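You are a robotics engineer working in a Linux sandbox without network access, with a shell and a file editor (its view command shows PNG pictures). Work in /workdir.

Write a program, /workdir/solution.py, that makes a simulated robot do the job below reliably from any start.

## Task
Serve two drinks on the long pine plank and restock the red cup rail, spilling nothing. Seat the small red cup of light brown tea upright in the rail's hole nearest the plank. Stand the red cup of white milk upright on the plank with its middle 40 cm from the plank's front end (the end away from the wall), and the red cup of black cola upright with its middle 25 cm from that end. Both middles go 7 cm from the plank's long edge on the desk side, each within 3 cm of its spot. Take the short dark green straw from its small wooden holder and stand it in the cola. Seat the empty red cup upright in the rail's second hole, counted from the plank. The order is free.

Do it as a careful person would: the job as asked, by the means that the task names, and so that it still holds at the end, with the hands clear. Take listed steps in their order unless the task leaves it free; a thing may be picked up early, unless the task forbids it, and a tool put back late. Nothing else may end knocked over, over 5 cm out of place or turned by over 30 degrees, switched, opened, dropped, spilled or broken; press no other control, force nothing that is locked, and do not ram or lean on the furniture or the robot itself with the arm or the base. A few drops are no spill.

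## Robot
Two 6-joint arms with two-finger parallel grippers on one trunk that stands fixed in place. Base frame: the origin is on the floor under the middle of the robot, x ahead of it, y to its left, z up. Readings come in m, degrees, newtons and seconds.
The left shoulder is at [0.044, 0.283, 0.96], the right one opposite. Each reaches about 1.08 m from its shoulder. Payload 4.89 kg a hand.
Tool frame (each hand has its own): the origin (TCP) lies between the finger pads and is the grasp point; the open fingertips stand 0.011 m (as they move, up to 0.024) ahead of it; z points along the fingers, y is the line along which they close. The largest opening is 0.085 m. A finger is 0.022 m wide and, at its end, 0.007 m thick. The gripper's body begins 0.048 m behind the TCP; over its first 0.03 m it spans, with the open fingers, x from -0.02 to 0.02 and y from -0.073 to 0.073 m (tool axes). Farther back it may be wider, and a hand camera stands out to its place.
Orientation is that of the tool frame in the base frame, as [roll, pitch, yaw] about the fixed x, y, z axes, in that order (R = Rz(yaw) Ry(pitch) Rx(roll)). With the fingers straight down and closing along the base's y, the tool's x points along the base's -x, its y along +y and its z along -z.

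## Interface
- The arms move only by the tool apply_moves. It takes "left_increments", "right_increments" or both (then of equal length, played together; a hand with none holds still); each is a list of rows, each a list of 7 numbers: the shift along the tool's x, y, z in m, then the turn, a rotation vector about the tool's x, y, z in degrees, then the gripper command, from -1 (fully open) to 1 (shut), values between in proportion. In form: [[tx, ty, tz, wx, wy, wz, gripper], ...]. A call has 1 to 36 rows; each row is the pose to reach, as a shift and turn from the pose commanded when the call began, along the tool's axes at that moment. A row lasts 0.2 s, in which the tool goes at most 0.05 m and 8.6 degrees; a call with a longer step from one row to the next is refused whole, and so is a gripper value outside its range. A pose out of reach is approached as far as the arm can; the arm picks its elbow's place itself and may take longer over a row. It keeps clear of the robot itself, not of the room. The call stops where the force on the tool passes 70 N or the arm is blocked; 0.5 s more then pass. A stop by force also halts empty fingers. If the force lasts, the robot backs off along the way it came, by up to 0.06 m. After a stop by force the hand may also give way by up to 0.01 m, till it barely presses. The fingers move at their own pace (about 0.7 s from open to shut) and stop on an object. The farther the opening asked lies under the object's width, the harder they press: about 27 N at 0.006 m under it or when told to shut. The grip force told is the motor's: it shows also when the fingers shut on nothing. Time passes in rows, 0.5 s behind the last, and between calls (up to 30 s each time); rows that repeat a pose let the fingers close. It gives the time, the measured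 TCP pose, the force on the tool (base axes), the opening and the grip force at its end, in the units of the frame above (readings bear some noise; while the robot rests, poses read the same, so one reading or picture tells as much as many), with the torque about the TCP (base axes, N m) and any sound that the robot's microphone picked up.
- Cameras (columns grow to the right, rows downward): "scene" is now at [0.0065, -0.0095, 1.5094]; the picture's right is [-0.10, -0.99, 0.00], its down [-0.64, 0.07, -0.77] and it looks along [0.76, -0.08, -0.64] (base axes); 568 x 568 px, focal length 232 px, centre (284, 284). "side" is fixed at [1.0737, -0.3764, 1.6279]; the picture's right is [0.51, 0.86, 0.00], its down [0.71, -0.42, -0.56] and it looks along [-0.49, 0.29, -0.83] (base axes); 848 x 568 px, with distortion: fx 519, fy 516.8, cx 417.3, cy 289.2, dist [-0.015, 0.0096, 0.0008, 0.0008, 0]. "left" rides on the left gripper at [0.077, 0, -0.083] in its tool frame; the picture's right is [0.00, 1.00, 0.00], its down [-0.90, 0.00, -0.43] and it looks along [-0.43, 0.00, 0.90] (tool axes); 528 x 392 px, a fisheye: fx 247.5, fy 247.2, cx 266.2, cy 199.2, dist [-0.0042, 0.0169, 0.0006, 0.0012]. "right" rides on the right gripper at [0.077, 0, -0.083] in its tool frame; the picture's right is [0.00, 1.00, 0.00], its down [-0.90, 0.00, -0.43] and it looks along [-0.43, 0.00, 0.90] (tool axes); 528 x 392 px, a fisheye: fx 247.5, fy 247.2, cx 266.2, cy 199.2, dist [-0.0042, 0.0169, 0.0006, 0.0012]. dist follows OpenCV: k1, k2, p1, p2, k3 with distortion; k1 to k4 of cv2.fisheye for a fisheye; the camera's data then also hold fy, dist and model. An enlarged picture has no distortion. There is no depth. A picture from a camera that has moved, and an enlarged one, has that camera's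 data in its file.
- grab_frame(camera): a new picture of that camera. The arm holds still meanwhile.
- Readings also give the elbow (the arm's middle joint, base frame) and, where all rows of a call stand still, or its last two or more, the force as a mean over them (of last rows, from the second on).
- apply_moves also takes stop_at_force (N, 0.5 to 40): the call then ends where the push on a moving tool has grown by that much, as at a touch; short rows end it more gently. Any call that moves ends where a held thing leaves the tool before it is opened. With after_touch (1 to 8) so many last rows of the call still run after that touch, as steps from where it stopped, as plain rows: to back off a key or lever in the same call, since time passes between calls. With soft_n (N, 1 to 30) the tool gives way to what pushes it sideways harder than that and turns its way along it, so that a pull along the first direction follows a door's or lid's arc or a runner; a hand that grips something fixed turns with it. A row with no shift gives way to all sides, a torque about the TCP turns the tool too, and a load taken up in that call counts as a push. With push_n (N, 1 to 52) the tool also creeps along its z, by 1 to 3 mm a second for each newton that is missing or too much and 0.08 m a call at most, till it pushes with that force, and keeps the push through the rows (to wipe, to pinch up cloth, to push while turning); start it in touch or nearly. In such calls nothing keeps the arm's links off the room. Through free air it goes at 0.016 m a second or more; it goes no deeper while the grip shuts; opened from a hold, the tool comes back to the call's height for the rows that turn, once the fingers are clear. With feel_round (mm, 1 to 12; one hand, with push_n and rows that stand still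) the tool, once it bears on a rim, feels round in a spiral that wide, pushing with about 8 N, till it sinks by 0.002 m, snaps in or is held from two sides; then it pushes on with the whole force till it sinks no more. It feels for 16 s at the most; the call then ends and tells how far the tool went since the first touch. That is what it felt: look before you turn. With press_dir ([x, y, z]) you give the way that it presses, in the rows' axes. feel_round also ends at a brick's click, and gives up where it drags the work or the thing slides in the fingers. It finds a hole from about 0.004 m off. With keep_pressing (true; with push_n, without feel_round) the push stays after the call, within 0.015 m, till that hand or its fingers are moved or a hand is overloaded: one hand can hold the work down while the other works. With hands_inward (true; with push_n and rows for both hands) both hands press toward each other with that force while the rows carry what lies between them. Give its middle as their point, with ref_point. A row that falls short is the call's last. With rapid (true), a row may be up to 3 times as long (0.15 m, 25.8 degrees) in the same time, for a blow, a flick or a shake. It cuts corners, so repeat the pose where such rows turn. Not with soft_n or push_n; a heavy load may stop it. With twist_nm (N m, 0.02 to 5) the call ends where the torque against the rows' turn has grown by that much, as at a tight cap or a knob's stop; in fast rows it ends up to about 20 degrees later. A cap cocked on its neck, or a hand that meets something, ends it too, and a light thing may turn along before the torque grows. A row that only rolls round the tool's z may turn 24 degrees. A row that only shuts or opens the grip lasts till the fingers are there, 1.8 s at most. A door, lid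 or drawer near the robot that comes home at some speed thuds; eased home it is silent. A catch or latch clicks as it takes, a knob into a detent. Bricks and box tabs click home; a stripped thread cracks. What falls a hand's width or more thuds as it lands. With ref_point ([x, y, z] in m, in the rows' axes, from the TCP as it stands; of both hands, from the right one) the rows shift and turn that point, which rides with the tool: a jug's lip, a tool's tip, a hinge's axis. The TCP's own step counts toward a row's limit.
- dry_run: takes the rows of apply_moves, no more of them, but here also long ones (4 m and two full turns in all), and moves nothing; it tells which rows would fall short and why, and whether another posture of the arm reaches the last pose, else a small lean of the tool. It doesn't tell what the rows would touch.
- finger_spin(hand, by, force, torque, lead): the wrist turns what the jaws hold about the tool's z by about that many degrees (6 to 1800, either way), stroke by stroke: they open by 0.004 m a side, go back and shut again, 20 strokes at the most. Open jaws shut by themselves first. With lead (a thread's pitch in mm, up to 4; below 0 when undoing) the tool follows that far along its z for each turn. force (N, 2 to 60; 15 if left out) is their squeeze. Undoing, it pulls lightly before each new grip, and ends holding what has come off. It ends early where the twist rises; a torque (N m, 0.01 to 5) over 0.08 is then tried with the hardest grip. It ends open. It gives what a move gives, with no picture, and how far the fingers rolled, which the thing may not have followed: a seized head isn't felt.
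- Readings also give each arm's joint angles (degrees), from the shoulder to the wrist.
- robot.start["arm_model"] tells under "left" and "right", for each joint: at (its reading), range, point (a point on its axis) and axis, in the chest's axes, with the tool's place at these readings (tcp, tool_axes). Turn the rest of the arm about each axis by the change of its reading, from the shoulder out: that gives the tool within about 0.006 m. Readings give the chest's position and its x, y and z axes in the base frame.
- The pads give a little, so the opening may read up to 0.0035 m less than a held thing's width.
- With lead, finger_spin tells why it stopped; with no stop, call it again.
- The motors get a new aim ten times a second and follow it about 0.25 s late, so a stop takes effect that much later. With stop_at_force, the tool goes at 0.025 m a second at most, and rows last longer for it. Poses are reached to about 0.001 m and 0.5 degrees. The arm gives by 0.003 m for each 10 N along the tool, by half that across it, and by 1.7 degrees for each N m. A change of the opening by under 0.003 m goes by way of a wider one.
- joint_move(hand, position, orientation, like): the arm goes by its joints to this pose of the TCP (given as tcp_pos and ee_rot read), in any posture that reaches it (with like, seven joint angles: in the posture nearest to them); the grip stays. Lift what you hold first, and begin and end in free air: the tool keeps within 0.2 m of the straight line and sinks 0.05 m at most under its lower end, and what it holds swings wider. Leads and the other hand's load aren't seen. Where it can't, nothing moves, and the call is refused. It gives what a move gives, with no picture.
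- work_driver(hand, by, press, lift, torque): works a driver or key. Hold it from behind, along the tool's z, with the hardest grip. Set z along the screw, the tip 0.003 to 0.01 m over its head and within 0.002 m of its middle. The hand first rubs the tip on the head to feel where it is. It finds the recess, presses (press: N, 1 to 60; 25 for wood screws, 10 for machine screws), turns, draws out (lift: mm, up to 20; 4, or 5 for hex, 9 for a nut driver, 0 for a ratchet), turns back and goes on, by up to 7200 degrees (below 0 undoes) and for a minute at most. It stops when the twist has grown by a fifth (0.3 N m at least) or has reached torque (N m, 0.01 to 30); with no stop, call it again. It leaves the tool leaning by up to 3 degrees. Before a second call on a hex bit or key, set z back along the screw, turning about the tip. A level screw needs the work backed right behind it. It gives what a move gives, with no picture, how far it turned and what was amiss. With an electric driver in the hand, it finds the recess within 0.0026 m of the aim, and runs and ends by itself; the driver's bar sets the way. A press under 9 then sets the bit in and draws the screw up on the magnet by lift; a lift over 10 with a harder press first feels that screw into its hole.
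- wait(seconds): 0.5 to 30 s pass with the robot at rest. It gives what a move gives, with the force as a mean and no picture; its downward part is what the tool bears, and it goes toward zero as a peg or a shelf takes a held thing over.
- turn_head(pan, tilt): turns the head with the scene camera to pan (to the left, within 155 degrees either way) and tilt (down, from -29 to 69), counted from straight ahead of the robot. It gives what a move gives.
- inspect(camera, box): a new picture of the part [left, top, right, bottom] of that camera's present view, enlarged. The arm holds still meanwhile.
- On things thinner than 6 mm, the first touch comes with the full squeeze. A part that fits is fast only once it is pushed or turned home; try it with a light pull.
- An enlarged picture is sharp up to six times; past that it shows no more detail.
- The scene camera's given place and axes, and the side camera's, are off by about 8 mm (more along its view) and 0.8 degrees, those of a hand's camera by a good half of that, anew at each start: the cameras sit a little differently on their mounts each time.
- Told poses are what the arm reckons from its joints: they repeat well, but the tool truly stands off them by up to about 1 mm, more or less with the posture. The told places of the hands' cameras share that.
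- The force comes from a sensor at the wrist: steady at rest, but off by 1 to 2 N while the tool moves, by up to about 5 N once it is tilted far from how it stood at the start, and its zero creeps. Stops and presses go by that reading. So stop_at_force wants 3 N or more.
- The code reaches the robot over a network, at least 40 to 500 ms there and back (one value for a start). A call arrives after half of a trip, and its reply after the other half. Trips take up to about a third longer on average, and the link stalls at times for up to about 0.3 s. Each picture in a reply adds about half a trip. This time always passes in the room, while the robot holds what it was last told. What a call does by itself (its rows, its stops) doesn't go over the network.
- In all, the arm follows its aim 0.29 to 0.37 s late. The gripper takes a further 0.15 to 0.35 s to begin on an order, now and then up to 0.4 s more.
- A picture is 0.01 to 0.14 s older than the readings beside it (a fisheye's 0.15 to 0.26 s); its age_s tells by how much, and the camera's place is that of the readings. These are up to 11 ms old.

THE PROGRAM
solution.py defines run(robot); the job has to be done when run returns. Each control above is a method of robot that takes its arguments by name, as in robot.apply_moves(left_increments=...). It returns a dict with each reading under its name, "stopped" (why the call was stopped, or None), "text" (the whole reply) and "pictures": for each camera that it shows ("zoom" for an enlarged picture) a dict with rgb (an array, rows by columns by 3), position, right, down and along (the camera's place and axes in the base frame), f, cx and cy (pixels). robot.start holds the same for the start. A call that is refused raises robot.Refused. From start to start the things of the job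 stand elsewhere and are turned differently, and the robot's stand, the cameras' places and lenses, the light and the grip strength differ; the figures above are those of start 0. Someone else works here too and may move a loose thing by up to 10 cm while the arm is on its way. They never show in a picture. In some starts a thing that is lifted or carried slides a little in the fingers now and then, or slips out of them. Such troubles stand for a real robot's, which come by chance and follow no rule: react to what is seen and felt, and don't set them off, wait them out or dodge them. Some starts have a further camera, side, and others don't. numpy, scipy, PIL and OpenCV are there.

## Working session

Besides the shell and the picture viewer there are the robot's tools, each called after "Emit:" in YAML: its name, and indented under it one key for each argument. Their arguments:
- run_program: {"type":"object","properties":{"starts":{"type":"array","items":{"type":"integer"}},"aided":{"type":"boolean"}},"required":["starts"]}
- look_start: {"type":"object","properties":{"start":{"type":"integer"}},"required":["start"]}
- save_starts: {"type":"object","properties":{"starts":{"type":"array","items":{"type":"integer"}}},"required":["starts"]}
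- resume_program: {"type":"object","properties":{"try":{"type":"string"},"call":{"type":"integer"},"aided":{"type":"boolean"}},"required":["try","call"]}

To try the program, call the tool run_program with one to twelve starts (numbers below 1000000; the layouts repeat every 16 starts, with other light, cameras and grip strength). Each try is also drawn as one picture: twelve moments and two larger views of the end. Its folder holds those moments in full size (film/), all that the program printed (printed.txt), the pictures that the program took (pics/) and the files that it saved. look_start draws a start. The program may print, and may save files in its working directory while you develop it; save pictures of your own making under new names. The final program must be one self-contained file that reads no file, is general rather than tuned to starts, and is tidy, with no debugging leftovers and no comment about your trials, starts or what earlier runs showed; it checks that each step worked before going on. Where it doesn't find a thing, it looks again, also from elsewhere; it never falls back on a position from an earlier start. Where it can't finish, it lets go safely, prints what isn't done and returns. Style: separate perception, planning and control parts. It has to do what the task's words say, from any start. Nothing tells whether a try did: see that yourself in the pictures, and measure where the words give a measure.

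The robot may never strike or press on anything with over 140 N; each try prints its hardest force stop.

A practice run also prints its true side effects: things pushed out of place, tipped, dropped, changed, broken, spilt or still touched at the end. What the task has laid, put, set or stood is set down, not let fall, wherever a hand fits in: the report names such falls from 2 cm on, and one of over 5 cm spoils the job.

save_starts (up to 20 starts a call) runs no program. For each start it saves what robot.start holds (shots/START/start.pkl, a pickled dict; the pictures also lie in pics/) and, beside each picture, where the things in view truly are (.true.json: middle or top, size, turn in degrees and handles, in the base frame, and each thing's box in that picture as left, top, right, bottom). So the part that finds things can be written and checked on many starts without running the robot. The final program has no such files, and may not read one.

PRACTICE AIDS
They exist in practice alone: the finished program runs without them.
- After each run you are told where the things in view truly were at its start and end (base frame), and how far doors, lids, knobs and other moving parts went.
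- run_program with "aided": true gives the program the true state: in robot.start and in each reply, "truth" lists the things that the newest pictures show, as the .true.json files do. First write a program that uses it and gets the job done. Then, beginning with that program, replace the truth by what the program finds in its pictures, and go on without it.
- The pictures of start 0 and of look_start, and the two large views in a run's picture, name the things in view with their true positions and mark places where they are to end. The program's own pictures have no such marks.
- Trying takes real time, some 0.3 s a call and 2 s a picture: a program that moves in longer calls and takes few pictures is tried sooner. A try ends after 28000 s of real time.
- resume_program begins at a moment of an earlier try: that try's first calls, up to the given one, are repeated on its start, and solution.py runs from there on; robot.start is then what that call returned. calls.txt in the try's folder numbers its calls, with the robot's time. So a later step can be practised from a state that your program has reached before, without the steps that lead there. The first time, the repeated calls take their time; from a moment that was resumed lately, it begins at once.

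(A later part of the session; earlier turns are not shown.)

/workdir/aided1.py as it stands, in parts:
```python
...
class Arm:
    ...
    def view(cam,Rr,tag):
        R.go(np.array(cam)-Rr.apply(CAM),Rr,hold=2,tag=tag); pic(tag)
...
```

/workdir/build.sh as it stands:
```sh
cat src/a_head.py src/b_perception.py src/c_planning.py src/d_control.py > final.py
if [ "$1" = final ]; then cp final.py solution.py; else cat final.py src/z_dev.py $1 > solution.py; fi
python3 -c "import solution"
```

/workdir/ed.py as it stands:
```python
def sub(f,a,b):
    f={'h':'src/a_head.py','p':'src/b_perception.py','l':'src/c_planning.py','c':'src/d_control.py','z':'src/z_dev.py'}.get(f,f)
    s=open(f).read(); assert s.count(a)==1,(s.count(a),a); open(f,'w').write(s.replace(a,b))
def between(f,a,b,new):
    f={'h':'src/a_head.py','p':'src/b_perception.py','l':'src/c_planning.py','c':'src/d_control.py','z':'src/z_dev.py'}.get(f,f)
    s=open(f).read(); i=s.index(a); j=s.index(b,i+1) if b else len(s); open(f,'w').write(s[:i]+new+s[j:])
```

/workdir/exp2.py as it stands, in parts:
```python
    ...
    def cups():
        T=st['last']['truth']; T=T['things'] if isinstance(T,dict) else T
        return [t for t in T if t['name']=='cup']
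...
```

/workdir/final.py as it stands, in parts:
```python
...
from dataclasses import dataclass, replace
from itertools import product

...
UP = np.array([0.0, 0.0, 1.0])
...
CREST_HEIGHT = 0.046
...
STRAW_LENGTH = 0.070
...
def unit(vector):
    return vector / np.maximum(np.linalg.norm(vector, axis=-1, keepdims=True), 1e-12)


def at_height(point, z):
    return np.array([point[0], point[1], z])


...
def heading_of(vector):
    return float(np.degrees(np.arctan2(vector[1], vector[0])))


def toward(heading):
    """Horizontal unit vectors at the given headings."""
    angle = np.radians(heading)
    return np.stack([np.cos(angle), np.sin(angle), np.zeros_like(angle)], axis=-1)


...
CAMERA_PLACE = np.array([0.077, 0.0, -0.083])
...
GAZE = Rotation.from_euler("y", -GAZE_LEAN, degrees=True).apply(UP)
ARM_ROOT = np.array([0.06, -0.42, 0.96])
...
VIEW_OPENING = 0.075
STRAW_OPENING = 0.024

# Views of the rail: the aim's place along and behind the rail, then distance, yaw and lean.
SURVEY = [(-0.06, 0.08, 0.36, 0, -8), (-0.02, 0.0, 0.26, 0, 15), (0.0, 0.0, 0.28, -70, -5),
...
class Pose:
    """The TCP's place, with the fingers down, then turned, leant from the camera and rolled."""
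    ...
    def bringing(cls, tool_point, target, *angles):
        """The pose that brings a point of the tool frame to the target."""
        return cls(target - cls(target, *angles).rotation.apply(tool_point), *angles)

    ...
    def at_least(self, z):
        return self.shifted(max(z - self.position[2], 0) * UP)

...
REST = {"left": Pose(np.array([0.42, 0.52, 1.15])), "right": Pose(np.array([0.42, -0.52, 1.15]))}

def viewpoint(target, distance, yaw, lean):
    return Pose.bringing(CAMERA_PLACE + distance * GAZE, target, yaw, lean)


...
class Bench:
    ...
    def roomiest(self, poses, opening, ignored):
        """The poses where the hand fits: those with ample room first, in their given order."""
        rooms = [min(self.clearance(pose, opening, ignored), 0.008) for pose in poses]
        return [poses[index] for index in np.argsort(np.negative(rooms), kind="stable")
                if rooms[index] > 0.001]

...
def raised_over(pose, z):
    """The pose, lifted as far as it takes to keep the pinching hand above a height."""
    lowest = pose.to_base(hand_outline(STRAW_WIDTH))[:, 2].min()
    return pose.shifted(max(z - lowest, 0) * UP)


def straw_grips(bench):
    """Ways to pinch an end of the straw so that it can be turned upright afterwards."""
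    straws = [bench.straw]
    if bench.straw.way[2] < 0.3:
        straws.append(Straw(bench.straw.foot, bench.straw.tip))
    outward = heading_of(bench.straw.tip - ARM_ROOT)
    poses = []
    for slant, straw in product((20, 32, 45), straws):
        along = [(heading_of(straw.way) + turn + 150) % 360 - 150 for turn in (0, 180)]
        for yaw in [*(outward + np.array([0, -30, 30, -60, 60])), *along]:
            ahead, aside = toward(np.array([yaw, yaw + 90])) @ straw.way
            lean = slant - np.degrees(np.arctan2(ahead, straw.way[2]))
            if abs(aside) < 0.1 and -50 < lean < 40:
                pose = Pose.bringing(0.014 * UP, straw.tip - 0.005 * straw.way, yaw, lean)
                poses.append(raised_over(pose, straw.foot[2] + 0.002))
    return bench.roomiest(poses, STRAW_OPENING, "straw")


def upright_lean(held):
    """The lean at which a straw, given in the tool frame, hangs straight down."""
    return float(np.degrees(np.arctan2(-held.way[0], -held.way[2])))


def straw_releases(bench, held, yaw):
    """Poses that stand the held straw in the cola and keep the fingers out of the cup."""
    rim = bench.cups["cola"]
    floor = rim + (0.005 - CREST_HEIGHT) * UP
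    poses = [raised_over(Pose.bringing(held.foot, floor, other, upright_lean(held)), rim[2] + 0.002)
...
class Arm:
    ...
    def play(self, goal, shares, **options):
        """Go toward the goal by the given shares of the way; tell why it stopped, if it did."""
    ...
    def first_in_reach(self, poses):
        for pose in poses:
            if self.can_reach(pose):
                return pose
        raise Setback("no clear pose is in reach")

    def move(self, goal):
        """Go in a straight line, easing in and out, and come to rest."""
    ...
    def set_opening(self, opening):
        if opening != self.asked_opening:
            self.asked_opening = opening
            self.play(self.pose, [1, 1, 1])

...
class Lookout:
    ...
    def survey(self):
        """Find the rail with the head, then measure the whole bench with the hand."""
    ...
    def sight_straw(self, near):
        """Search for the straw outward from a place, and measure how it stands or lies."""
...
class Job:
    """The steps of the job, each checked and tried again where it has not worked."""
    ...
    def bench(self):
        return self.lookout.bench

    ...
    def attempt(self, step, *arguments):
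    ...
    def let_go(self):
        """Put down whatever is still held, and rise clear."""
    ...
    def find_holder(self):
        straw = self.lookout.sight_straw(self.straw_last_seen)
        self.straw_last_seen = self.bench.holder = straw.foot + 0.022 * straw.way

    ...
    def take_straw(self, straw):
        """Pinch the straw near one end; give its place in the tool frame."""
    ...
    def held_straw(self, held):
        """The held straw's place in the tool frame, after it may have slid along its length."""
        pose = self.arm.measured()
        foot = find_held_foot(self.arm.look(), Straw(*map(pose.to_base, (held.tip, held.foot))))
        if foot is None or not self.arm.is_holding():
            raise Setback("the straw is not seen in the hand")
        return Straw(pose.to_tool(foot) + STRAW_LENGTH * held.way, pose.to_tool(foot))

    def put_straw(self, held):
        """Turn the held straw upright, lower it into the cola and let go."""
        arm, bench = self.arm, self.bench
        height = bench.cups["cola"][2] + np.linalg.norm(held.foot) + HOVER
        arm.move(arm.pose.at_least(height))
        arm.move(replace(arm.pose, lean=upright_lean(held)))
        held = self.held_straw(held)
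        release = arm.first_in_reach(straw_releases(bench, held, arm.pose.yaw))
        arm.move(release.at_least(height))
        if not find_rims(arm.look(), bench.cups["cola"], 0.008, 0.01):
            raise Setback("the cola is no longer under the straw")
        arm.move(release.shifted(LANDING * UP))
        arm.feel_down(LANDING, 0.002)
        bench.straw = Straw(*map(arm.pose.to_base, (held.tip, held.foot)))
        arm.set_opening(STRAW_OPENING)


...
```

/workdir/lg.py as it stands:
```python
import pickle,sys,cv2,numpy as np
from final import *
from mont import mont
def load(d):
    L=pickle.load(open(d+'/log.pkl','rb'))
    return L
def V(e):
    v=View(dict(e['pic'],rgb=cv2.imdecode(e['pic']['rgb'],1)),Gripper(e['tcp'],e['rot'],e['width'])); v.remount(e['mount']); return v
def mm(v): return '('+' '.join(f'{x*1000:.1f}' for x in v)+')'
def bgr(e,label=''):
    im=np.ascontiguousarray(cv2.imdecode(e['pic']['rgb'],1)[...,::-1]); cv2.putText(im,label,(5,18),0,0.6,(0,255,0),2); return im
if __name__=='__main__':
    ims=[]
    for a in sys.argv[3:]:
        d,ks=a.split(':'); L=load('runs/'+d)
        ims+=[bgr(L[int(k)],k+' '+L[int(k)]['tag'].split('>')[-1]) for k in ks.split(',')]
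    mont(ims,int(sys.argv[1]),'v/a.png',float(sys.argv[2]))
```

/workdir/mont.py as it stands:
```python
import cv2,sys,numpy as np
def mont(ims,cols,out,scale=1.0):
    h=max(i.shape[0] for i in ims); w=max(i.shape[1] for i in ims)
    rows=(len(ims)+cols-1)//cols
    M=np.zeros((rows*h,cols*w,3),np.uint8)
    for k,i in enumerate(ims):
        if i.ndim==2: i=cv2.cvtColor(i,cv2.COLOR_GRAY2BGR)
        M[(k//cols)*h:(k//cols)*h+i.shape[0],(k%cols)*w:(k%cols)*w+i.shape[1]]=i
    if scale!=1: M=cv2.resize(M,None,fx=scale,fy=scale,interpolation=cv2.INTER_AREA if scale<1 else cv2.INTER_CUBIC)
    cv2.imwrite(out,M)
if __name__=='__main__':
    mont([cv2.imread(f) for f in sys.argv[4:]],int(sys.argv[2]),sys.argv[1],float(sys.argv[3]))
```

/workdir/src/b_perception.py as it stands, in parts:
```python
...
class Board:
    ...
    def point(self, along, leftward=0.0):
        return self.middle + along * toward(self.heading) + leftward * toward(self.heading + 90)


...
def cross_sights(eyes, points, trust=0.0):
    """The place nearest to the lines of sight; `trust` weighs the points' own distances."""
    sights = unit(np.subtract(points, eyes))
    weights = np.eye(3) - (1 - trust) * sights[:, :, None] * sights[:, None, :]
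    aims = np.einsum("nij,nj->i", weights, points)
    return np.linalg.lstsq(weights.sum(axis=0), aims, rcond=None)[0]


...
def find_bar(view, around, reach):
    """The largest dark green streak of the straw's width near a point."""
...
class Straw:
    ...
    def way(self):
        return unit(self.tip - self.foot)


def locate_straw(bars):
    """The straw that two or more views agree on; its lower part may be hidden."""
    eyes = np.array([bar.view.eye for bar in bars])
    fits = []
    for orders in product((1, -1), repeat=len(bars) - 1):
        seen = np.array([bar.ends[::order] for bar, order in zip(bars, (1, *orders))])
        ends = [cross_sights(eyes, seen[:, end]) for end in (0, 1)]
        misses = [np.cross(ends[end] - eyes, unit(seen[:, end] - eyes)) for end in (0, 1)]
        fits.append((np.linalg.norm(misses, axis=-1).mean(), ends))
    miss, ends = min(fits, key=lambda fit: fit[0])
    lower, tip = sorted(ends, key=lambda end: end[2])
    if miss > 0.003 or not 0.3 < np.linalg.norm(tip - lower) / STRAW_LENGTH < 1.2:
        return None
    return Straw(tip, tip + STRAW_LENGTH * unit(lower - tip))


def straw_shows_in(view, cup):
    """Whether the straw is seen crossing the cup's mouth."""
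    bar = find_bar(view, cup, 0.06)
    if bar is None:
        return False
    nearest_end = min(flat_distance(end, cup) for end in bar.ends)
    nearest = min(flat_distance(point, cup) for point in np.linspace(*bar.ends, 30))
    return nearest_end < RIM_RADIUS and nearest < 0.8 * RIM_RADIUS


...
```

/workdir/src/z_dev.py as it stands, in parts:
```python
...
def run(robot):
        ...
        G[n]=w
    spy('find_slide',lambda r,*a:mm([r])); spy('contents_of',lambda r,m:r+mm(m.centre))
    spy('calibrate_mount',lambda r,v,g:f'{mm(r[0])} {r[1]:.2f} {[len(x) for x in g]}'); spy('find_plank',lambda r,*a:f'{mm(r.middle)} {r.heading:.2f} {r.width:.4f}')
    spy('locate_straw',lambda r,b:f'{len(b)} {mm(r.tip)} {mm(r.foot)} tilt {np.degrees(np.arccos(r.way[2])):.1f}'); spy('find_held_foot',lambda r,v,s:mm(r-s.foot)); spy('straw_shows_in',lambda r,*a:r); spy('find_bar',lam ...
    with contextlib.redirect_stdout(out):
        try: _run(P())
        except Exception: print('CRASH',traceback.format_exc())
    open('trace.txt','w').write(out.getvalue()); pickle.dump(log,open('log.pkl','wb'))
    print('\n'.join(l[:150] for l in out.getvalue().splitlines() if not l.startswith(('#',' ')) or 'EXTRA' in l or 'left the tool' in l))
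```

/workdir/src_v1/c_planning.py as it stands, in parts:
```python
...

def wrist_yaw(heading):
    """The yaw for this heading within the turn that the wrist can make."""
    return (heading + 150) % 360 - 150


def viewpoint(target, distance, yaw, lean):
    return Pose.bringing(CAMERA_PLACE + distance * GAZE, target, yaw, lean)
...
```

```bash
cd /workdir && cat > e7.py <<'E'
from ed import *
sub('h','from itertools import product','from itertools import combinations, product')
between('p','def locate_straw(bars):','def straw_shows_in','''def cross_bars(bars):
    """For each way to pair the bars' ends: by how much their sights miss, and where they meet."""
    eyes = np.array([bar.view.eye for bar in bars])
    for orders in product((1, -1), repeat=len(bars) - 1):
        seen = np.array([bar.ends[::order] for bar, order in zip(bars, (1, *orders))])
        ends = [cross_sights(eyes, seen[:, end]) for end in (0, 1)]
        misses = [np.cross(ends[end] - eyes, unit(seen[:, end] - eyes)) for end in (0, 1)]
        yield np.linalg.norm(misses, axis=-1).mean(), sorted(ends, key=lambda end: end[2])


def locate_straw(bars):
    """The straw that most views, and at least two, agree on; its lower part may be hidden."""
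    for count in range(len(bars), 1, -1):
        fits = [fit for some in combinations(bars, count) for fit in cross_bars(some)]
        miss, (lower, tip) = min(fits, key=lambda fit: fit[0])
        if miss < 0.003 and 0.3 < np.linalg.norm(tip - lower) / STRAW_LENGTH < 1.2:
            return Straw(tip, tip + STRAW_LENGTH * unit(lower - tip))
    return None


''')
between('l','def straw_grips(bench):',None,'''def straw_grips(bench):
    """Ways to pinch an end of the straw so that the rest of it shows in the hand's camera."""
    straws, slants = [bench.straw], (20, 32, 45)
    if bench.straw.way[2] < 0.3:
        straws, slants = [bench.straw, Straw(bench.straw.foot, bench.straw.tip)], (90, 75)
    outward = heading_of(bench.straw.tip - ARM_ROOT)
    poses = []
    for slant, straw in product(slants, straws):
        along = [wrist_yaw(heading_of(straw.way) + turn) for turn in (0, 180)]
        for yaw in [*(outward + np.array([0, -30, 30, -60, 60])), *along]:
            ahead, aside = toward(np.array([yaw, yaw + 90])) @ straw.way
            lean = slant - np.degrees(np.arctan2(ahead, straw.way[2]))
            if abs(aside) < 0.1 and -50 < lean < 40:
                pose = Pose.bringing(0.014 * UP, straw.tip - 0.005 * straw.way, yaw, lean)
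                poses.append(raised_over(pose, straw.foot[2] + 0.002))
    return bench.roomiest(poses, STRAW_OPENING, "straw")


def straw_releases(bench, held, yaw):
    """Poses that stand the held straw in the cola and keep the fingers out of the cup."""
    rim = bench.cups["cola"]
    lean = min(np.degrees(np.arctan2(-held.way[0], -held.way[2])), STEEPEST_LEAN)
    dipped, mid_cup = held.foot + 0.02 * held.way, rim + (0.025 - CREST_HEIGHT) * UP
    poses = [raised_over(Pose.bringing(dipped, mid_cup, other, lean), rim[2] + 0.002)
             for other in sorted(range(-120, 121, 15), key=lambda other: abs(other - yaw))]
    return bench.roomiest(poses, STRAW_OPENING, "cola")
''')
sub('l','STRAW_OPENING = 0.024\n','STRAW_OPENING = 0.024\nSTEEPEST_LEAN = 65.0\n')
sub('l','''def viewpoint(target, distance, yaw, lean):''','''def wrist_yaw(heading):
    """The same heading, counted within the turn that the wrist makes with ease."""
    return (heading + 150) % 360 - 150


def viewpoint(target, distance, yaw, lean):''')
sub('c','''        arm.move(replace(arm.pose, lean=upright_lean(held)))
        held = self.held_straw(held)
        release = arm.first_in_reach(straw_releases(bench, held, arm.pose.yaw))
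        arm.move(release.at_least(height))
''','''        held = self.held_straw(held)
        release = arm.first_in_reach(straw_releases(bench, held, arm.pose.yaw))
        arm.move(release.at_least(height))
''')
E
python3 e7.py
cat > exp7.py <<'E'

def _run(robot):
    job=Job(robot); arm=job.arm
    job.idle_arm.move(REST['left']); job.lookout.survey(); bench=job.bench
    job.straw_last_seen = bench.rail.point(bench.rail.length / 2, -0.1); job.find_holder()
    rng=np.random.default_rng(int(abs(arm.mount[0])*1e8))
    job.attempt(job.serve,'cola') or job.attempt(job.serve,'cola')
    for k in range(5):
        try:
            s=job.lookout.sight_straw(job.straw_last_seen)
            held=job.take_straw(s)
            p=arm.pose.at_least(0.97); arm.move(p)
            u=rng.uniform(0.1,0.7); q=bench.holder*(1-u)+u*bench.cups['cola']
            arm.move(Pose(at_height(q,0.97),45,20)); arm.set_opening(0.03); arm.play(arm.pose,[1]*10)
            job.straw_last_seen=at_height(q,bench.rail.middle[2])
        except Setback as e:
            print('drop',k,e); job.let_go()
        for n in range(3):
            if job.attempt(job.serve,'straw'): print('RECOVERED',k,'try',n); break
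        else: print('FAILED',k); break
E
sh build.sh exp7.py
```

```text
(no output)
```

Emit:
run_program:
  starts: [0,2,3,6]
  aided: true

```text
start 0: the program ran to its end; ended at 637 s after 385 calls; force stops 0; side effects: straw was dropped, not set down; picture: runs/022_start0/film.png
truly, at the start (base frame, m): blue-marked cup middle [0.601, -0.274, 0.832], turned -116.0 degrees; fourth cup rail hole top [0.567, -0.115, 0.775], turned -90.0 degrees; cup middle [0.569, -0.022, 0.799], turned 10.0 degrees; serving plank top [0.8, -0.23, 0.808], turned -90.0 degrees; cup middle [0.563, 0.066, 0.799], turned -40.0 degrees; short stirring straw middle [0.671, 0.175, 0.791], turned -50.0 degrees; cup middle [0.726, 0.007, 0.774], turned 129.0 degrees; third cup rail hole top [0.569, -0.022, 0.775], turned -90.0 degrees; straw holder middle [0.668, 0.179, 0.764], turned -50.0 degrees
truly, at the end (base frame, m): blue-marked cup middle [0.601, -0.274, 0.832], turned -116.0 degrees; fourth cup rail hole top [0.567, -0.115, 0.775], turned -90.0 degrees; cup middle [0.569, -0.022, 0.799], turned 10.0 degrees; serving plank top [0.8, -0.23, 0.808], turned -90.0 degrees; cup middle [0.752, -0.231, 0.832], turned -39.0 degrees; short stirring straw middle [0.682, 0.082, 0.753], turned 30.0 degrees; cup middle [0.727, 0.006, 0.774], turned 129.0 degrees; third cup rail hole top [0.569, -0.022, 0.775], turned -90.0 degrees; straw holder middle [0.668, 0.179, 0.764], turned -50.0 degrees; usb connector middle [0.888, 0.203, 0.755], turned -74.0 degrees; barrel connector middle [0.892, 0.248, 0.755], turned -115.0 degrees
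truly, parts that move: tripod head plate turns from 0 (shut) to 180 (open) degrees: 0 at the start, 0 to 0 on the way, 0 at the end; tripod head knob turns from 0 (shut) to 270 (open) degrees: 0 at the start, 0 to 0 on the way, 0 at the end; number pad enter key slides from 0 (shut) to 3 (open) mm: -0 at the start, -0 to -0 on the way, -0 at the end; number pad full stop key slides from 0 (shut) to 3 (open) mm: -0 at the start, -0 to -0 on the way, -0 at the end
#114 185s _run>set_opening (720.5 -68.6 969.9) w30.1 f0.0 F[0.3, 0.0, -0.6]  EXTRA [('heard', 'thud')]
RECOVERED 0 try 0
#292 459s _run>set_opening (697.0 46.3 970.7) w30.1 f0.0 F[0.6, -0.7, -0.4]  EXTRA [('heard', 'thud')]
Setback: the fingers missed the straw.
Setback: the fingers missed the straw.
Setback: the fingers missed the straw.
FAILED 1

start 2: the program ran to its end; ended at 717 s after 481 calls; force stops 0; side effects: none; picture: runs/022_start2/film.png
truly, at the start (base frame, m): blue-marked cup middle [0.637, -0.16, 0.832], turned -73.0 degrees; fourth cup rail hole top [0.567, -0.065, 0.775], turned -90.0 degrees; cup middle [0.569, 0.028, 0.799], turned 10.0 degrees; serving plank top [0.8, -0.18, 0.808], turned -90.0 degrees; cup middle [0.563, 0.116, 0.799], turned -40.0 degrees; short stirring straw middle [0.671, 0.225, 0.791], turned -50.0 degrees; cup middle [0.748, 0.07, 0.774], turned 147.0 degrees; third cup rail hole top [0.569, 0.028, 0.775], turned -90.0 degrees; straw holder middle [0.668, 0.229, 0.764], turned -50.0 degrees
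truly, at the end (base frame, m): blue-marked cup middle [0.637, -0.16, 0.832], turned -73.0 degrees; fourth cup rail hole top [0.567, -0.065, 0.775], turned -90.0 degrees; cup middle [0.569, 0.028, 0.799], turned 10.0 degrees; serving plank top [0.8, -0.18, 0.808], turned -90.0 degrees; cup middle [0.752, -0.181, 0.832], turned -40.0 degrees; short stirring straw middle [0.753, -0.179, 0.847], turned -39.0 degrees; cup middle [0.748, 0.07, 0.774], turned 147.0 degrees; third cup rail hole top [0.569, 0.028, 0.775], turned -90.0 degrees; tripod head knob middle [1.073, -0.332, 0.803], turned to 0.0 degrees (shut 0.0, open 270.0); measuring spoon middle [1.144, -0.119, 0.859], turned 86.0 degrees; spoon rest middle [1.142, -0.171, 0.834], turned -107.0 degrees; tripod head middle [1.085, -0.374, 0.815], turned -94.0 degrees; tripod head plate middle [1.096, -0.395, 0.833], turned to 0.0 degrees (shut 0.0, open 180.0)
truly, parts that move: tripod head plate turns from 0 (shut) to 180 (open) degrees: 0 at the start, 0 to 0 on the way, 0 at the end; tripod head knob turns from 0 (shut) to 270 (open) degrees: 0 at the start, 0 to 0 on the way, 0 at the end
#119 180s _run>set_opening (698.9 83.3 970.4) w29.9 f0.0 F[0.6, -0.3, 0.4]  EXTRA [('heard', 'thud')]
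RECOVERED 0 try 0
drop 1 no clear pose is in reach
RECOVERED 1 try 0
drop 2 no clear pose is in reach
RECOVERED 2 try 0
drop 3 no clear pose is in reach
RECOVERED 3 try 0
drop 4 no clear pose is in reach
RECOVERED 4 try 0

start 3: the program ran to its end; ended at 740 s after 464 calls; force stops 0; side effects: none; picture: runs/022_start3/film.png
truly, at the start (base frame, m): blue-marked cup middle [0.543, -0.176, 0.832], turned 10.0 degrees; fourth cup rail hole top [0.467, -0.065, 0.775], turned -90.0 degrees; cup middle [0.469, 0.028, 0.799], turned 10.0 degrees; serving plank top [0.7, -0.18, 0.808], turned -90.0 degrees; cup middle [0.463, 0.116, 0.799], turned -40.0 degrees; short stirring straw middle [0.571, 0.225, 0.791], turned -50.0 degrees; cup middle [0.643, 0.068, 0.774], turned -80.0 degrees; third cup rail hole top [0.469, 0.028, 0.775], turned -90.0 degrees; straw holder middle [0.568, 0.229, 0.764], turned -50.0 degrees; tripod head knob middle [0.973, -0.332, 0.803], turned to 0.0 degrees (shut 0.0, open 270.0); tripod head plate middle [0.996, -0.395, 0.833], turned to 0.0 degrees (shut 0.0, open 180.0); usb connector middle [0.788, 0.253, 0.755], turned -74.0 degrees; tripod head middle [0.985, -0.374, 0.815], turned -94.0 degrees; barrel connector middle [0.792, 0.298, 0.755], turned -115.0 degrees
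truly, at the end (base frame, m): blue-marked cup middle [0.543, -0.176, 0.832], turned 10.0 degrees; fourth cup rail hole top [0.467, -0.065, 0.775], turned -90.0 degrees; cup middle [0.469, 0.028, 0.799], turned 10.0 degrees; serving plank top [0.7, -0.18, 0.808], turned -90.0 degrees; cup middle [0.651, -0.182, 0.832], turned -39.0 degrees; short stirring straw middle [0.651, -0.182, 0.847], turned -55.0 degrees; cup middle [0.643, 0.068, 0.774], turned -80.0 degrees; third cup rail hole top [0.469, 0.028, 0.775], turned -90.0 degrees; tripod head knob middle [0.973, -0.332, 0.803], turned to 0.0 degrees (shut 0.0, open 270.0); measuring spoon middle [1.044, -0.119, 0.859], turned 86.0 degrees; spoon rest middle [1.042, -0.171, 0.834], turned -107.0 degrees; tripod head middle [0.985, -0.374, 0.815], turned -94.0 degrees; tripod head plate middle [0.996, -0.395, 0.833], turned to 0.0 degrees (shut 0.0, open 180.0)
truly, parts that move: tripod head knob turns from 0 (shut) to 270 (open) degrees: 0 at the start, 0 to 0 on the way, 0 at the end; tripod head plate turns from 0 (shut) to 180 (open) degrees: 0 at the start, 0 to 0 on the way, 0 at the end
#110 184s _run>set_opening (597.6 89.9 970.2) w30.0 f0.0 F[0.1, 0.5, -0.6]  EXTRA [('heard', 'thud')]
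RECOVERED 0 try 0
drop 1 no clear pose is in reach
RECOVERED 1 try 0
drop 2 no clear pose is in reach
RECOVERED 2 try 0
drop 3 no clear pose is in reach
RECOVERED 3 try 0
drop 4 no clear pose is in reach
RECOVERED 4 try 0

start 6: the program ran to its end; ended at 800 s after 471 calls; force stops 0; side effects: none; picture: runs/022_start6/film.png
truly, at the start (base frame, m): blue-marked cup middle [0.649, -0.205, 0.832], turned -102.0 degrees; fourth cup rail hole top [0.567, -0.065, 0.775], turned -90.0 degrees; cup middle [0.569, 0.028, 0.799], turned 10.0 degrees; serving plank top [0.8, -0.18, 0.808], turned -90.0 degrees; cup middle [0.563, 0.116, 0.799], turned -40.0 degrees; short stirring straw middle [0.671, 0.225, 0.791], turned -50.0 degrees; cup middle [0.752, 0.087, 0.774], turned 172.0 degrees; third cup rail hole top [0.569, 0.028, 0.775], turned -90.0 degrees; straw holder middle [0.668, 0.229, 0.764], turned -50.0 degrees
truly, at the end (base frame, m): blue-marked cup middle [0.649, -0.205, 0.832], turned -102.0 degrees; fourth cup rail hole top [0.567, -0.065, 0.775], turned -90.0 degrees; cup middle [0.569, 0.028, 0.799], turned 10.0 degrees; serving plank top [0.8, -0.18, 0.808], turned -90.0 degrees; cup middle [0.753, -0.181, 0.832], turned -38.0 degrees; short stirring straw middle [0.753, -0.18, 0.847], turned -46.0 degrees; cup middle [0.752, 0.087, 0.774], turned 172.0 degrees; third cup rail hole top [0.569, 0.028, 0.775], turned -90.0 degrees; tripod head knob middle [1.073, -0.332, 0.803], turned to 0.0 degrees (shut 0.0, open 270.0); measuring spoon middle [1.144, -0.119, 0.859], turned 86.0 degrees; spoon rest middle [1.142, -0.171, 0.834], turned -107.0 degrees; tripod head middle [1.085, -0.374, 0.815], turned -94.0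 degrees; tripod head plate middle [1.096, -0.395, 0.833], turned to 0.0 degrees (shut 0.0, open 180.0)
truly, parts that move: tripod head knob turns from 0 (shut) to 270 (open) degrees: 0 at the start, 0 to 0 on the way, 0 at the end; tripod head plate turns from 0 (shut) to 180 (open) degrees: 0 at the start, 0 to 0 on the way, 0 at the end
#113 194s _run>set_opening (695.7 101.3 970.3) w30.0 f0.1 F[-0.1, -0.6, -0.9]  EXTRA [('heard', 'thud')]
RECOVERED 0 try 0
drop 1 no clear pose is in reach
RECOVERED 1 try 0
drop 2 no clear pose is in reach
RECOVERED 2 try 0
drop 3 no clear pose is in reach
RECOVERED 3 try 0
drop 4 no clear pose is in reach
RECOVERED 4 try 0
```

```bash
cd /workdir && grep -n "take_straw\|dry.*straw\|^straw\|locate_straw\|put_straw\|find_held\|true" runs/022_start0/trace.txt | tail -62 | cut -c1-190
```

```text
53:    locate_straw 3 (671.0 175.2 827.3) (671.1 175.4 757.3) tilt 0.2
71:    true (0.1 -19.1 7.8) tilt 1
76:    true (-0.1 -18.7 7.4) tilt 1
101:    locate_straw 3 (671.1 175.1 827.5) (671.1 175.2 757.5) tilt 0.1
102:#106 164s _run>take_straw>set_opening (680.2 183.8 897.5) w23.6 f0.1 F[0.8, -0.2, -0.6]  
103:#107 166s _run>take_straw>move (680.0 183.9 926.8) w23.9 f0.0 F[0.5, -0.5, -0.9]  
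104:#108 168s _run>take_straw>move (668.4 172.0 926.8) w23.9 f0.1 F[0.8, -0.4, -0.6]  
105:#109 170s _run>take_straw>move (668.5 172.4 858.4) w23.6 f0.1 F[0.6, 0.3, -0.2]  
106:#110 174s _run>take_straw>feel_down (668.5 172.1 827.9) w23.6 f0.0 F[0.9, 0.4, -0.5]  
107:#111 176s _run>take_straw>set_opening (668.5 172.1 827.9) w5.9 f24.9 F[0.8, 0.3, -0.4]  
133:    locate_straw 3 (723.4 -65.6 821.3) (723.4 -65.9 751.3) tilt 0.2
134:#138 221s serve>serve_straw>take_straw>set_opening (721.0 -67.2 906.6) w23.6 f0.0 F[0.7, -0.1, 0.2]  
135:#139 223s serve>serve_straw>take_straw>move (720.7 -67.1 926.5) w23.6 f0.0 F[0.7, 0.5, -0.2]  
136:#140 224s serve>serve_straw>take_straw>move (719.9 -67.5 926.6) w23.6 f0.0 F[0.6, 0.3, -0.6]  
137:#141 227s serve>serve_straw>take_straw>move (720.0 -67.7 852.1) w23.6 f0.0 F[1.0, 0.2, -0.4]  
138:#142 231s serve>serve_straw>take_straw>feel_down (719.9 -67.2 821.5) w23.6 f0.0 F[0.5, -0.4, 0.2]  
139:#143 233s serve>serve_straw>take_straw>set_opening (719.9 -67.2 821.5) w5.9 f25.0 F[0.5, -0.3, -0.3]  
140:#144 236s serve>serve_straw>put_straw>move (720.7 -67.6 963.1) w5.9 f25.4 F[-0.1, 0.1, -0.9]  
141:#145 237s serve>serve_straw>put_straw>move (718.4 -68.4 962.9) w5.9 f25.3 F[0.6, 0.3, -0.7]  
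142:  pic30 serve>serve_straw>put_straw>held_straw
143:    true (8.9 0.8 34.9) tilt 0
144:    find_held_foot (-0.0 -0.0 -1.5)
145:#148 240s serve>serve_straw>put_straw>move (748.2 -232.5 963.2) w5.9 f25.3 F[0.5, 0.4, -0.7]  
146:  pic31 _run>serve>serve_straw>put_straw
147:#150 243s serve>serve_straw>put_straw>move (748.4 -232.8 906.3) w5.9 f25.6 F[0.4, -0.1, -0.6]  
148:#151 246s serve>serve_straw>put_straw>feel_down (748.8 -232.8 883.4) w5.9 f25.3 F[0.8, 0.0, 0.6]  
149:#152 248s serve>serve_straw>put_straw>set_opening (748.8 -232.9 883.4) w23.9 f0.1 F[0.6, 0.2, -0.4]  
192:    locate_straw NONE
229:  dry _run>sight_straw>first_in_reach>can_reach right hand would fall short: row 3, 4, 5 (row 3: joint 3 at its end (1 is at the shoulder); short by
230:  dry _run>sight_straw>first_in_reach>can_reach right hand would fall short: row 4, 5 (row 4: joint 3 at its end (1 is at the shoulder); short by 0.
251:    locate_straw NONE
285:    locate_straw 3 (752.3 -230.6 883.2) (752.4 -230.6 813.2) tilt 0.1
286:#285 440s _run>take_straw>set_opening (730.4 -275.4 957.3) w23.9 f0.0 F[1.1, 0.2, -0.6]  
287:#286 443s _run>take_straw>move (747.9 -231.9 927.3) w23.9 f0.1 F[0.6, 0.1, -0.5]  
288:#287 445s _run>take_straw>move (747.8 -232.0 914.8) w23.9 f0.0 F[0.9, 0.1, 0.1]  
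289:#288 449s _run>take_straw>feel_down (747.8 -232.0 883.7) w23.9 f0.1 F[0.5, -0.5, -0.2]  
290:#289 451s _run>take_straw>set_opening (747.8 -232.1 883.6) w5.9 f25.4 F[0.4, -0.2, -0.3]  
317:    locate_straw 3 (684.2 52.8 777.5) (661.6 114.5 753.3) tilt 69.8
318:#317 497s serve>serve_straw>take_straw>set_opening (663.7 62.9 906.0) w24.5 f0.0 F[0.9, -0.3, 0.1]  
319:#318 499s serve>serve_straw>take_straw>move (663.9 62.9 925.9) w24.5 f0.1 F[1.0, -0.1, -0.5]  
320:#319 504s serve>serve_straw>take_straw>move (684.9 52.0 926.2) w24.5 f0.0 F[0.7, -0.5, -0.7]  
321:#320 507s serve>serve_straw>take_straw>move (684.5 52.4 810.9) w24.5 f0.0 F[0.5, -1.3, -0.7]  
322:#321 511s serve>serve_straw>take_straw>feel_down (684.4 52.8 781.6) w24.8 f0.2 F[1.2, -0.1, 2.5]  
323:#322 513s serve>serve_straw>take_straw>set_opening (684.0 52.1 780.2) w0.0 f21.9 F[0.6, -0.8, 1.9]  
324:#323 515s serve>serve_straw>take_straw>set_opening (684.0 52.8 782.0) w23.9 f0.1 F[0.8, 0.8, 3.8]  
349:    locate_straw 3 (685.3 53.4 777.9) (663.6 115.0 752.8) tilt 69.0
350:#348 557s serve>serve_straw>take_straw>set_opening (665.0 63.6 906.9) w23.6 f0.0 F[0.5, 0.2, -0.3]  
351:#349 559s serve>serve_straw>take_straw>move (665.1 63.5 927.1) w23.6 f0.0 F[0.4, -0.4, -0.6]  
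352:#350 565s serve>serve_straw>take_straw>move (686.9 49.9 927.2) w23.6 f0.0 F[1.4, -1.1, -1.0]  
353:#351 567s serve>serve_straw>take_straw>move (686.4 50.3 810.8) w23.6 f0.0 F[0.3, -1.0, -0.5]  
354:#352 572s serve>serve_straw>take_straw>feel_down (686.5 50.5 781.5) w23.6 f0.1 F[1.2, -1.0, -0.9] STOP stopped in row 16 (right hand): the force on the tool changed by as mu 
355:#353 573s serve>serve_straw>take_straw>set_opening (686.5 50.5 781.6) w0.0 f22.0 F[0.8, -0.7, -0.9]  
356:#354 575s serve>serve_straw>take_straw>set_opening (686.5 50.5 781.6) w23.9 f0.0 F[1.0, -1.7, -1.5]  
380:    locate_straw 3 (685.2 53.6 777.9) (663.5 115.3 752.9) tilt 69.0
381:#378 615s serve>serve_straw>take_straw>set_opening (665.2 63.7 906.7) w23.9 f0.0 F[1.1, -0.2, -0.4]  
382:#379 617s serve>serve_straw>take_straw>move (665.0 63.9 926.5) w23.9 f0.2 F[0.6, -0.4, -0.7]  
383:#380 623s serve>serve_straw>take_straw>move (686.5 49.9 926.8) w23.9 f0.0 F[1.0, -0.8, -0.7]  
384:#381 626s serve>serve_straw>take_straw>move (686.6 50.2 810.5) w23.9 f0.0 F[0.6, -1.3, -1.1]  
385:#382 630s serve>serve_straw>take_straw>feel_down (686.1 50.2 781.3) w23.9 f0.2 F[1.3, -0.8, -0.4] STOP stopped in row 16 (right hand): the force on the tool changed by as mu 
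386:#383 632s serve>serve_straw>take_straw>set_opening (686.2 50.2 781.3) w0.0 f21.1 F[1.1, -1.1, -0.4]  
387:#384 634s serve>serve_straw>take_straw>set_opening (686.2 50.2 781.3) w23.9 f0.1 F[1.5, -1.3, -0.8]  
```

```bash
cd /workdir && sed -n 296,317p runs/022_start0/trace.txt | cut -c1-150 | grep -v "^#"; for s in 2 3 6; do grep -m3 locate_straw runs/022_start$s/trace.txt; done; sed -n 175,192p runs/022_start0/trace.txt | cut -c1-150 | grep -v "^#"
```

```text
  pic63 serve>serve_straw>sight_cup>identify
    contents_of cola(752.1 -231.2 856.8)
  pic64 _run>serve>serve_straw>sight_straw
    find_bar (682.6 41.0 788.2 653.6 89.9 788.2)
  pic65 serve>serve_straw>sight_straw>measure_straw
    find_bar (682.3 50.8 788.2 662.6 84.1 788.2)
  pic66 serve>serve_straw>sight_straw>measure_straw
    find_bar (676.4 56.6 788.2 648.9 102.8 788.2)
  pic67 serve>serve_straw>sight_straw>measure_straw
    find_bar (678.6 44.9 788.2 651.8 90.4 788.2)
    locate_straw 3 (684.2 52.8 777.5) (661.6 114.5 753.3) tilt 69.8
    locate_straw 3 (670.7 225.4 826.1) (670.5 225.6 756.1) tilt 0.3
    locate_straw 3 (670.5 225.6 826.7) (670.6 225.6 756.7) tilt 0.1
    locate_straw 3 (701.8 86.9 820.2) (701.5 86.5 750.2) tilt 0.3
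    locate_straw 3 (571.1 224.7 826.0) (570.8 224.8 756.0) tilt 0.3
    locate_straw 3 (570.9 224.6 826.3) (570.7 224.7 756.3) tilt 0.2
    locate_straw 3 (600.6 93.5 820.3) (600.4 93.7 750.3) tilt 0.3
    locate_straw 3 (670.7 225.3 827.3) (670.5 225.2 757.3) tilt 0.2
    locate_straw 3 (670.7 225.5 827.1) (670.8 225.4 757.1) tilt 0.1
    locate_straw 3 (698.5 104.7 820.7) (698.7 104.3 750.7) tilt 0.4
  pic37 _run>sight_straw
    find_bar (846.3 -213.6 788.2 813.0 -219.7 788.2)
  pic38 _run>sight_straw>measure_straw
    find_bar (743.4 -191.2 788.2 744.6 -206.8 788.2)
  pic39 _run>sight_straw>measure_straw
    find_bar (762.8 -270.7 788.2 756.1 -252.8 788.2)
  pic40 _run>sight_straw>measure_straw
    find_bar NONE
    locate_straw NONE
```

```bash
cd /workdir && python3 lg.py 3 0.6 022_start0:65,66,67
```

```text
(no output)
```

View /workdir/v/a.png

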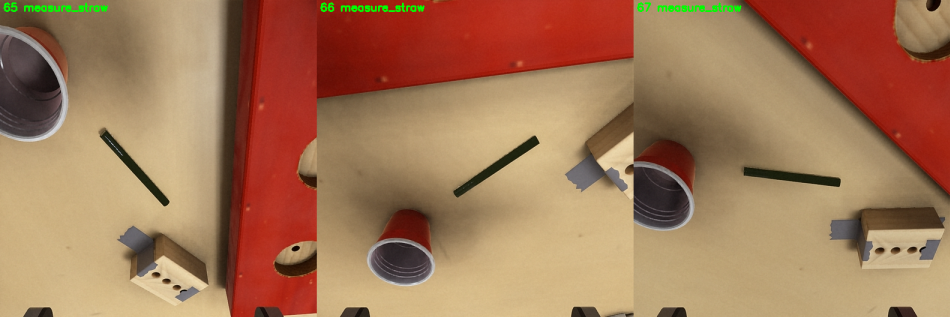

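```bash
cd /workdir && cat > t10.py <<'E'
from lg import *
import glob,itertools
def planes(bars):
    eyes=np.array([b.view.eye for b in bars]); S=unit(np.array([b.ends for b in bars])-eyes[:,None])
    N=np.cross(S[:,0],S[:,1]); way=np.linalg.svd(N)[2][-1]; way*=np.sign(way[2]); n=unit(N)
    p0=np.mean([b.ends for b in bars],axis=(0,1))
    p=np.linalg.lstsq(np.vstack([n,way]),np.append(np.sum(n*eyes,1),way@p0),rcond=None)[0]
    m=np.cross(S,n[:,None]); t=np.sum((eyes[:,None]-p)*m,-1)/(m@way)
    return p+t.max()*way,p+t.min()*way,np.sort(t,1)-t.max(),np.linalg.svd(n)[1][1]
for d in sys.argv[1:]:
    L=load(d); i=0; last=None
    while i<len(L):
        if L[i]['tag'].endswith('measure_straw'):
            j=i
            while j<len(L) and L[j]['tag'].endswith('measure_straw'): j+=1
            vs=[V(e) for e in L[i:j]]
            near=vs[0].gripper.position+vs[0].gripper.axes@(CAMERA_PLACE+0.2*GAZE)
            bars=list(filter(None,[find_bar(v,near,0.09) for v in vs]))
            T=L[i]['truth']; T=(T['things'] if isinstance(T,dict) else T) or []
            t=[(t['centre'],t['tilt']) for t in T if t['name'].endswith('straw')]
            if len(bars)>1 and t!=last:
                f=[min(cross_bars(s),key=lambda f:f[0]) for c in range(len(bars),1,-1) for s in itertools.combinations(bars,c)]
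                a,b,ts,s=planes(bars)
                print(d[5:],i,t,' '.join(f'{m*1000:.1f}/{np.linalg.norm(e[1]-e[0])*1000:.0f}' for m,e in f),'|',mm(a-0.035*unit(a-b)),f'tilt {np.degrees(np.arccos(unit(a-b)[2])):.0f} s {s:.2f}',np.round(ts.ravel()*1000).astype(int))
            last=t; i=j
        else: i+=1
E
python3 t10.py runs/022_* runs/020_start110 runs/020_start5 | cut -c1-200
```

```text
022_start0 12 [([0.671, 0.175, 0.791], 0)] 0.3/49 0.3/50 0.0/48 0.3/50 | (671.0 175.3 793.0) tilt 0 s 1.06 [-50  -1 -51   0 -50  -2]
022_start0 27 [([0.723, -0.066, 0.785], 0)] 0.2/68 0.2/68 0.2/68 0.1/68 | (723.3 -65.7 786.6) tilt 0 s 1.01 [-69  -1 -68   0 -68   0]
022_start0 65 [([0.681, 0.08, 0.753], 90)] 1.9/61 0.3/59 1.6/70 0.3/63 | (682.1 77.3 756.0) tilt 90 s 0.11 [-46   0 -64   0 -63   0]
022_start0 70 [([0.683, 0.081, 0.753], 90)] 2.1/62 0.4/59 1.8/71 0.4/63 | (681.7 83.0 753.8) tilt 89 s 0.11 [-66 -19 -64   0 -65  -1]
022_start2 12 [([0.671, 0.225, 0.791], 0)] 0.3/48 0.4/48 0.2/48 0.1/49 | (670.5 225.5 791.9) tilt 0 s 1.05 [-49  -2 -49   0 -49   0]
022_start2 27 [([0.702, 0.087, 0.785], 0)] 0.3/67 0.4/67 0.3/66 0.1/67 | (701.5 86.8 785.7) tilt 0 s 1.00 [-68  -1 -66   0 -67   0]
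022_start3 12 [([0.571, 0.225, 0.791], 0)] 0.3/49 0.2/49 0.2/48 0.1/49 | (570.9 224.7 791.5) tilt 0 s 1.05 [-50  -1 -49   0 -49   0]
022_start3 27 [([0.601, 0.094, 0.785], 0)] 0.2/67 0.3/67 0.2/66 0.1/67 | (600.4 93.6 785.4) tilt 0 s 1.01 [-68   0 -66   0 -66   0]
022_start6 12 [([0.671, 0.225, 0.791], 0)] 0.2/49 0.1/49 0.0/49 0.2/50 | (670.6 225.2 792.8) tilt 0 s 1.06 [-49   0 -50   0 -49   0]
022_start6 27 [([0.699, 0.104, 0.785], 0)] 0.2/67 0.1/67 0.1/68 0.1/67 | (698.5 104.5 786.1) tilt 0 s 1.01 [-68   0 -67   0 -67   0]
020_start110 12 [([0.621, 0.225, 0.791], 0)] 0.3/50 0.2/50 0.1/49 0.2/50 | (620.3 225.5 792.5) tilt 0 s 1.05 [-50  -1 -51   0 -50  -1]
020_start110 109 [([0.709, -0.178, 0.843], 33)] 0.4/48 0.3/48 0.1/48 0.4/48 | (707.6 -178.1 843.1) tilt 33 s 0.60 [-49  -1 -48   0 -49  -1]
020_start110 117 [([0.685, -0.055, 0.753], 90)] 0.6/64 0.5/64 0.5/62 0.2/66 | (682.9 -55.1 754.3) tilt 90 s 0.36 [-66  -3 -66   0 -67   0]
020_start5 12 [([0.621, 0.175, 0.791], 0)] 0.3/50 0.2/50 0.2/49 0.3/50 | (620.6 176.2 793.5) tilt 0 s 1.06 [-50  -1 -51   0 -50  -1]
020_start5 105 [([0.62, 0.139, 0.753], 90)] 5.6/50 6.3/48 0.2/64 5.3/45 | (617.4 137.9 755.7) tilt 88 s 0.48 [-64   0 -64 -28 -65   0]
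```

```bash
cd /workdir && cat > e8.py <<'E'
from ed import *
sub('h','from itertools import combinations, product','from itertools import product')
between('p','def cross_bars(bars):','def straw_shows_in','''def locate_straw(bars):
    """The straw, along the line where the bars' planes of sight meet; parts of it may be hidden."""
    eyes = np.array([bar.view.eye for bar in bars])
    sights = unit(np.array([bar.ends for bar in bars]) - eyes[:, None])
    normals = unit(np.cross(sights[:, 0], sights[:, 1]))
    _, spreads, axes = np.linalg.svd(normals)
    way = axes[-1] * np.copysign(1, axes[-1, 2])
    origin = np.linalg.lstsq([*normals, way], [*np.sum(normals * eyes, axis=1), 0], rcond=None)[0]
    across = np.cross(sights, normals[:, None])
    ends = np.sort(np.sum((eyes[:, None] - origin) * across, axis=2) / (across @ way), axis=1)
    mismatch = np.diff(np.sort(ends, axis=0), axis=0).min()
    if spreads[1] < 0.08 or mismatch > 0.004 or not 0.3 < np.ptp(ends) / STRAW_LENGTH < 1.2:
        return None
    return Straw(origin + ends.max() * way, origin + (ends.max() - STRAW_LENGTH) * way)


''')
E
python3 e8.py
cat > exp7.py <<'E'

def _run(robot):
    job=Job(robot); arm=job.arm
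    job.idle_arm.move(REST['left']); job.lookout.survey(); bench=job.bench
    job.straw_last_seen = bench.rail.point(bench.rail.length / 2, -0.1); job.find_holder()
    rng=np.random.default_rng(int(abs(arm.mount[0])*1e8))
    for n in ('tea','milk','cola','empty'): job.attempt(job.serve,n) or job.attempt(job.serve,n)
    for k in range(5):
        try:
            s=job.lookout.sight_straw(job.straw_last_seen if k==0 else bench.cups['cola'])
            c=bench.cups.pop('cola')
            try: held=job.take_straw(s)
            finally: bench.cups['cola']=c
            p=arm.pose.at_least(0.97); arm.move(p)
            u=rng.uniform(0.15,0.65); q=bench.holder*(1-u)+u*bench.cups['cola']
            arm.move(Pose(at_height(q,0.97),rng.uniform(-30,90),rng.choice([8,32]))); arm.set_opening(0.03); arm.play(arm.pose,[1]*10)
            job.straw_last_seen=at_height(q,bench.rail.middle[2])
        except Setback as e:
            print('drop',k,e); job.let_go(); break
        for n in range(3):
            if job.attempt(job.serve,'straw'): print('RECOVERED',k,'try',n); break
        else: print('FAILED',k); break
E
sed -i "s/ or 'EXTRA' in l or 'left the tool' in l/ or 'left the tool' in l/" src/z_dev.py
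sh build.sh exp7.py
```

```text
(no output)
```

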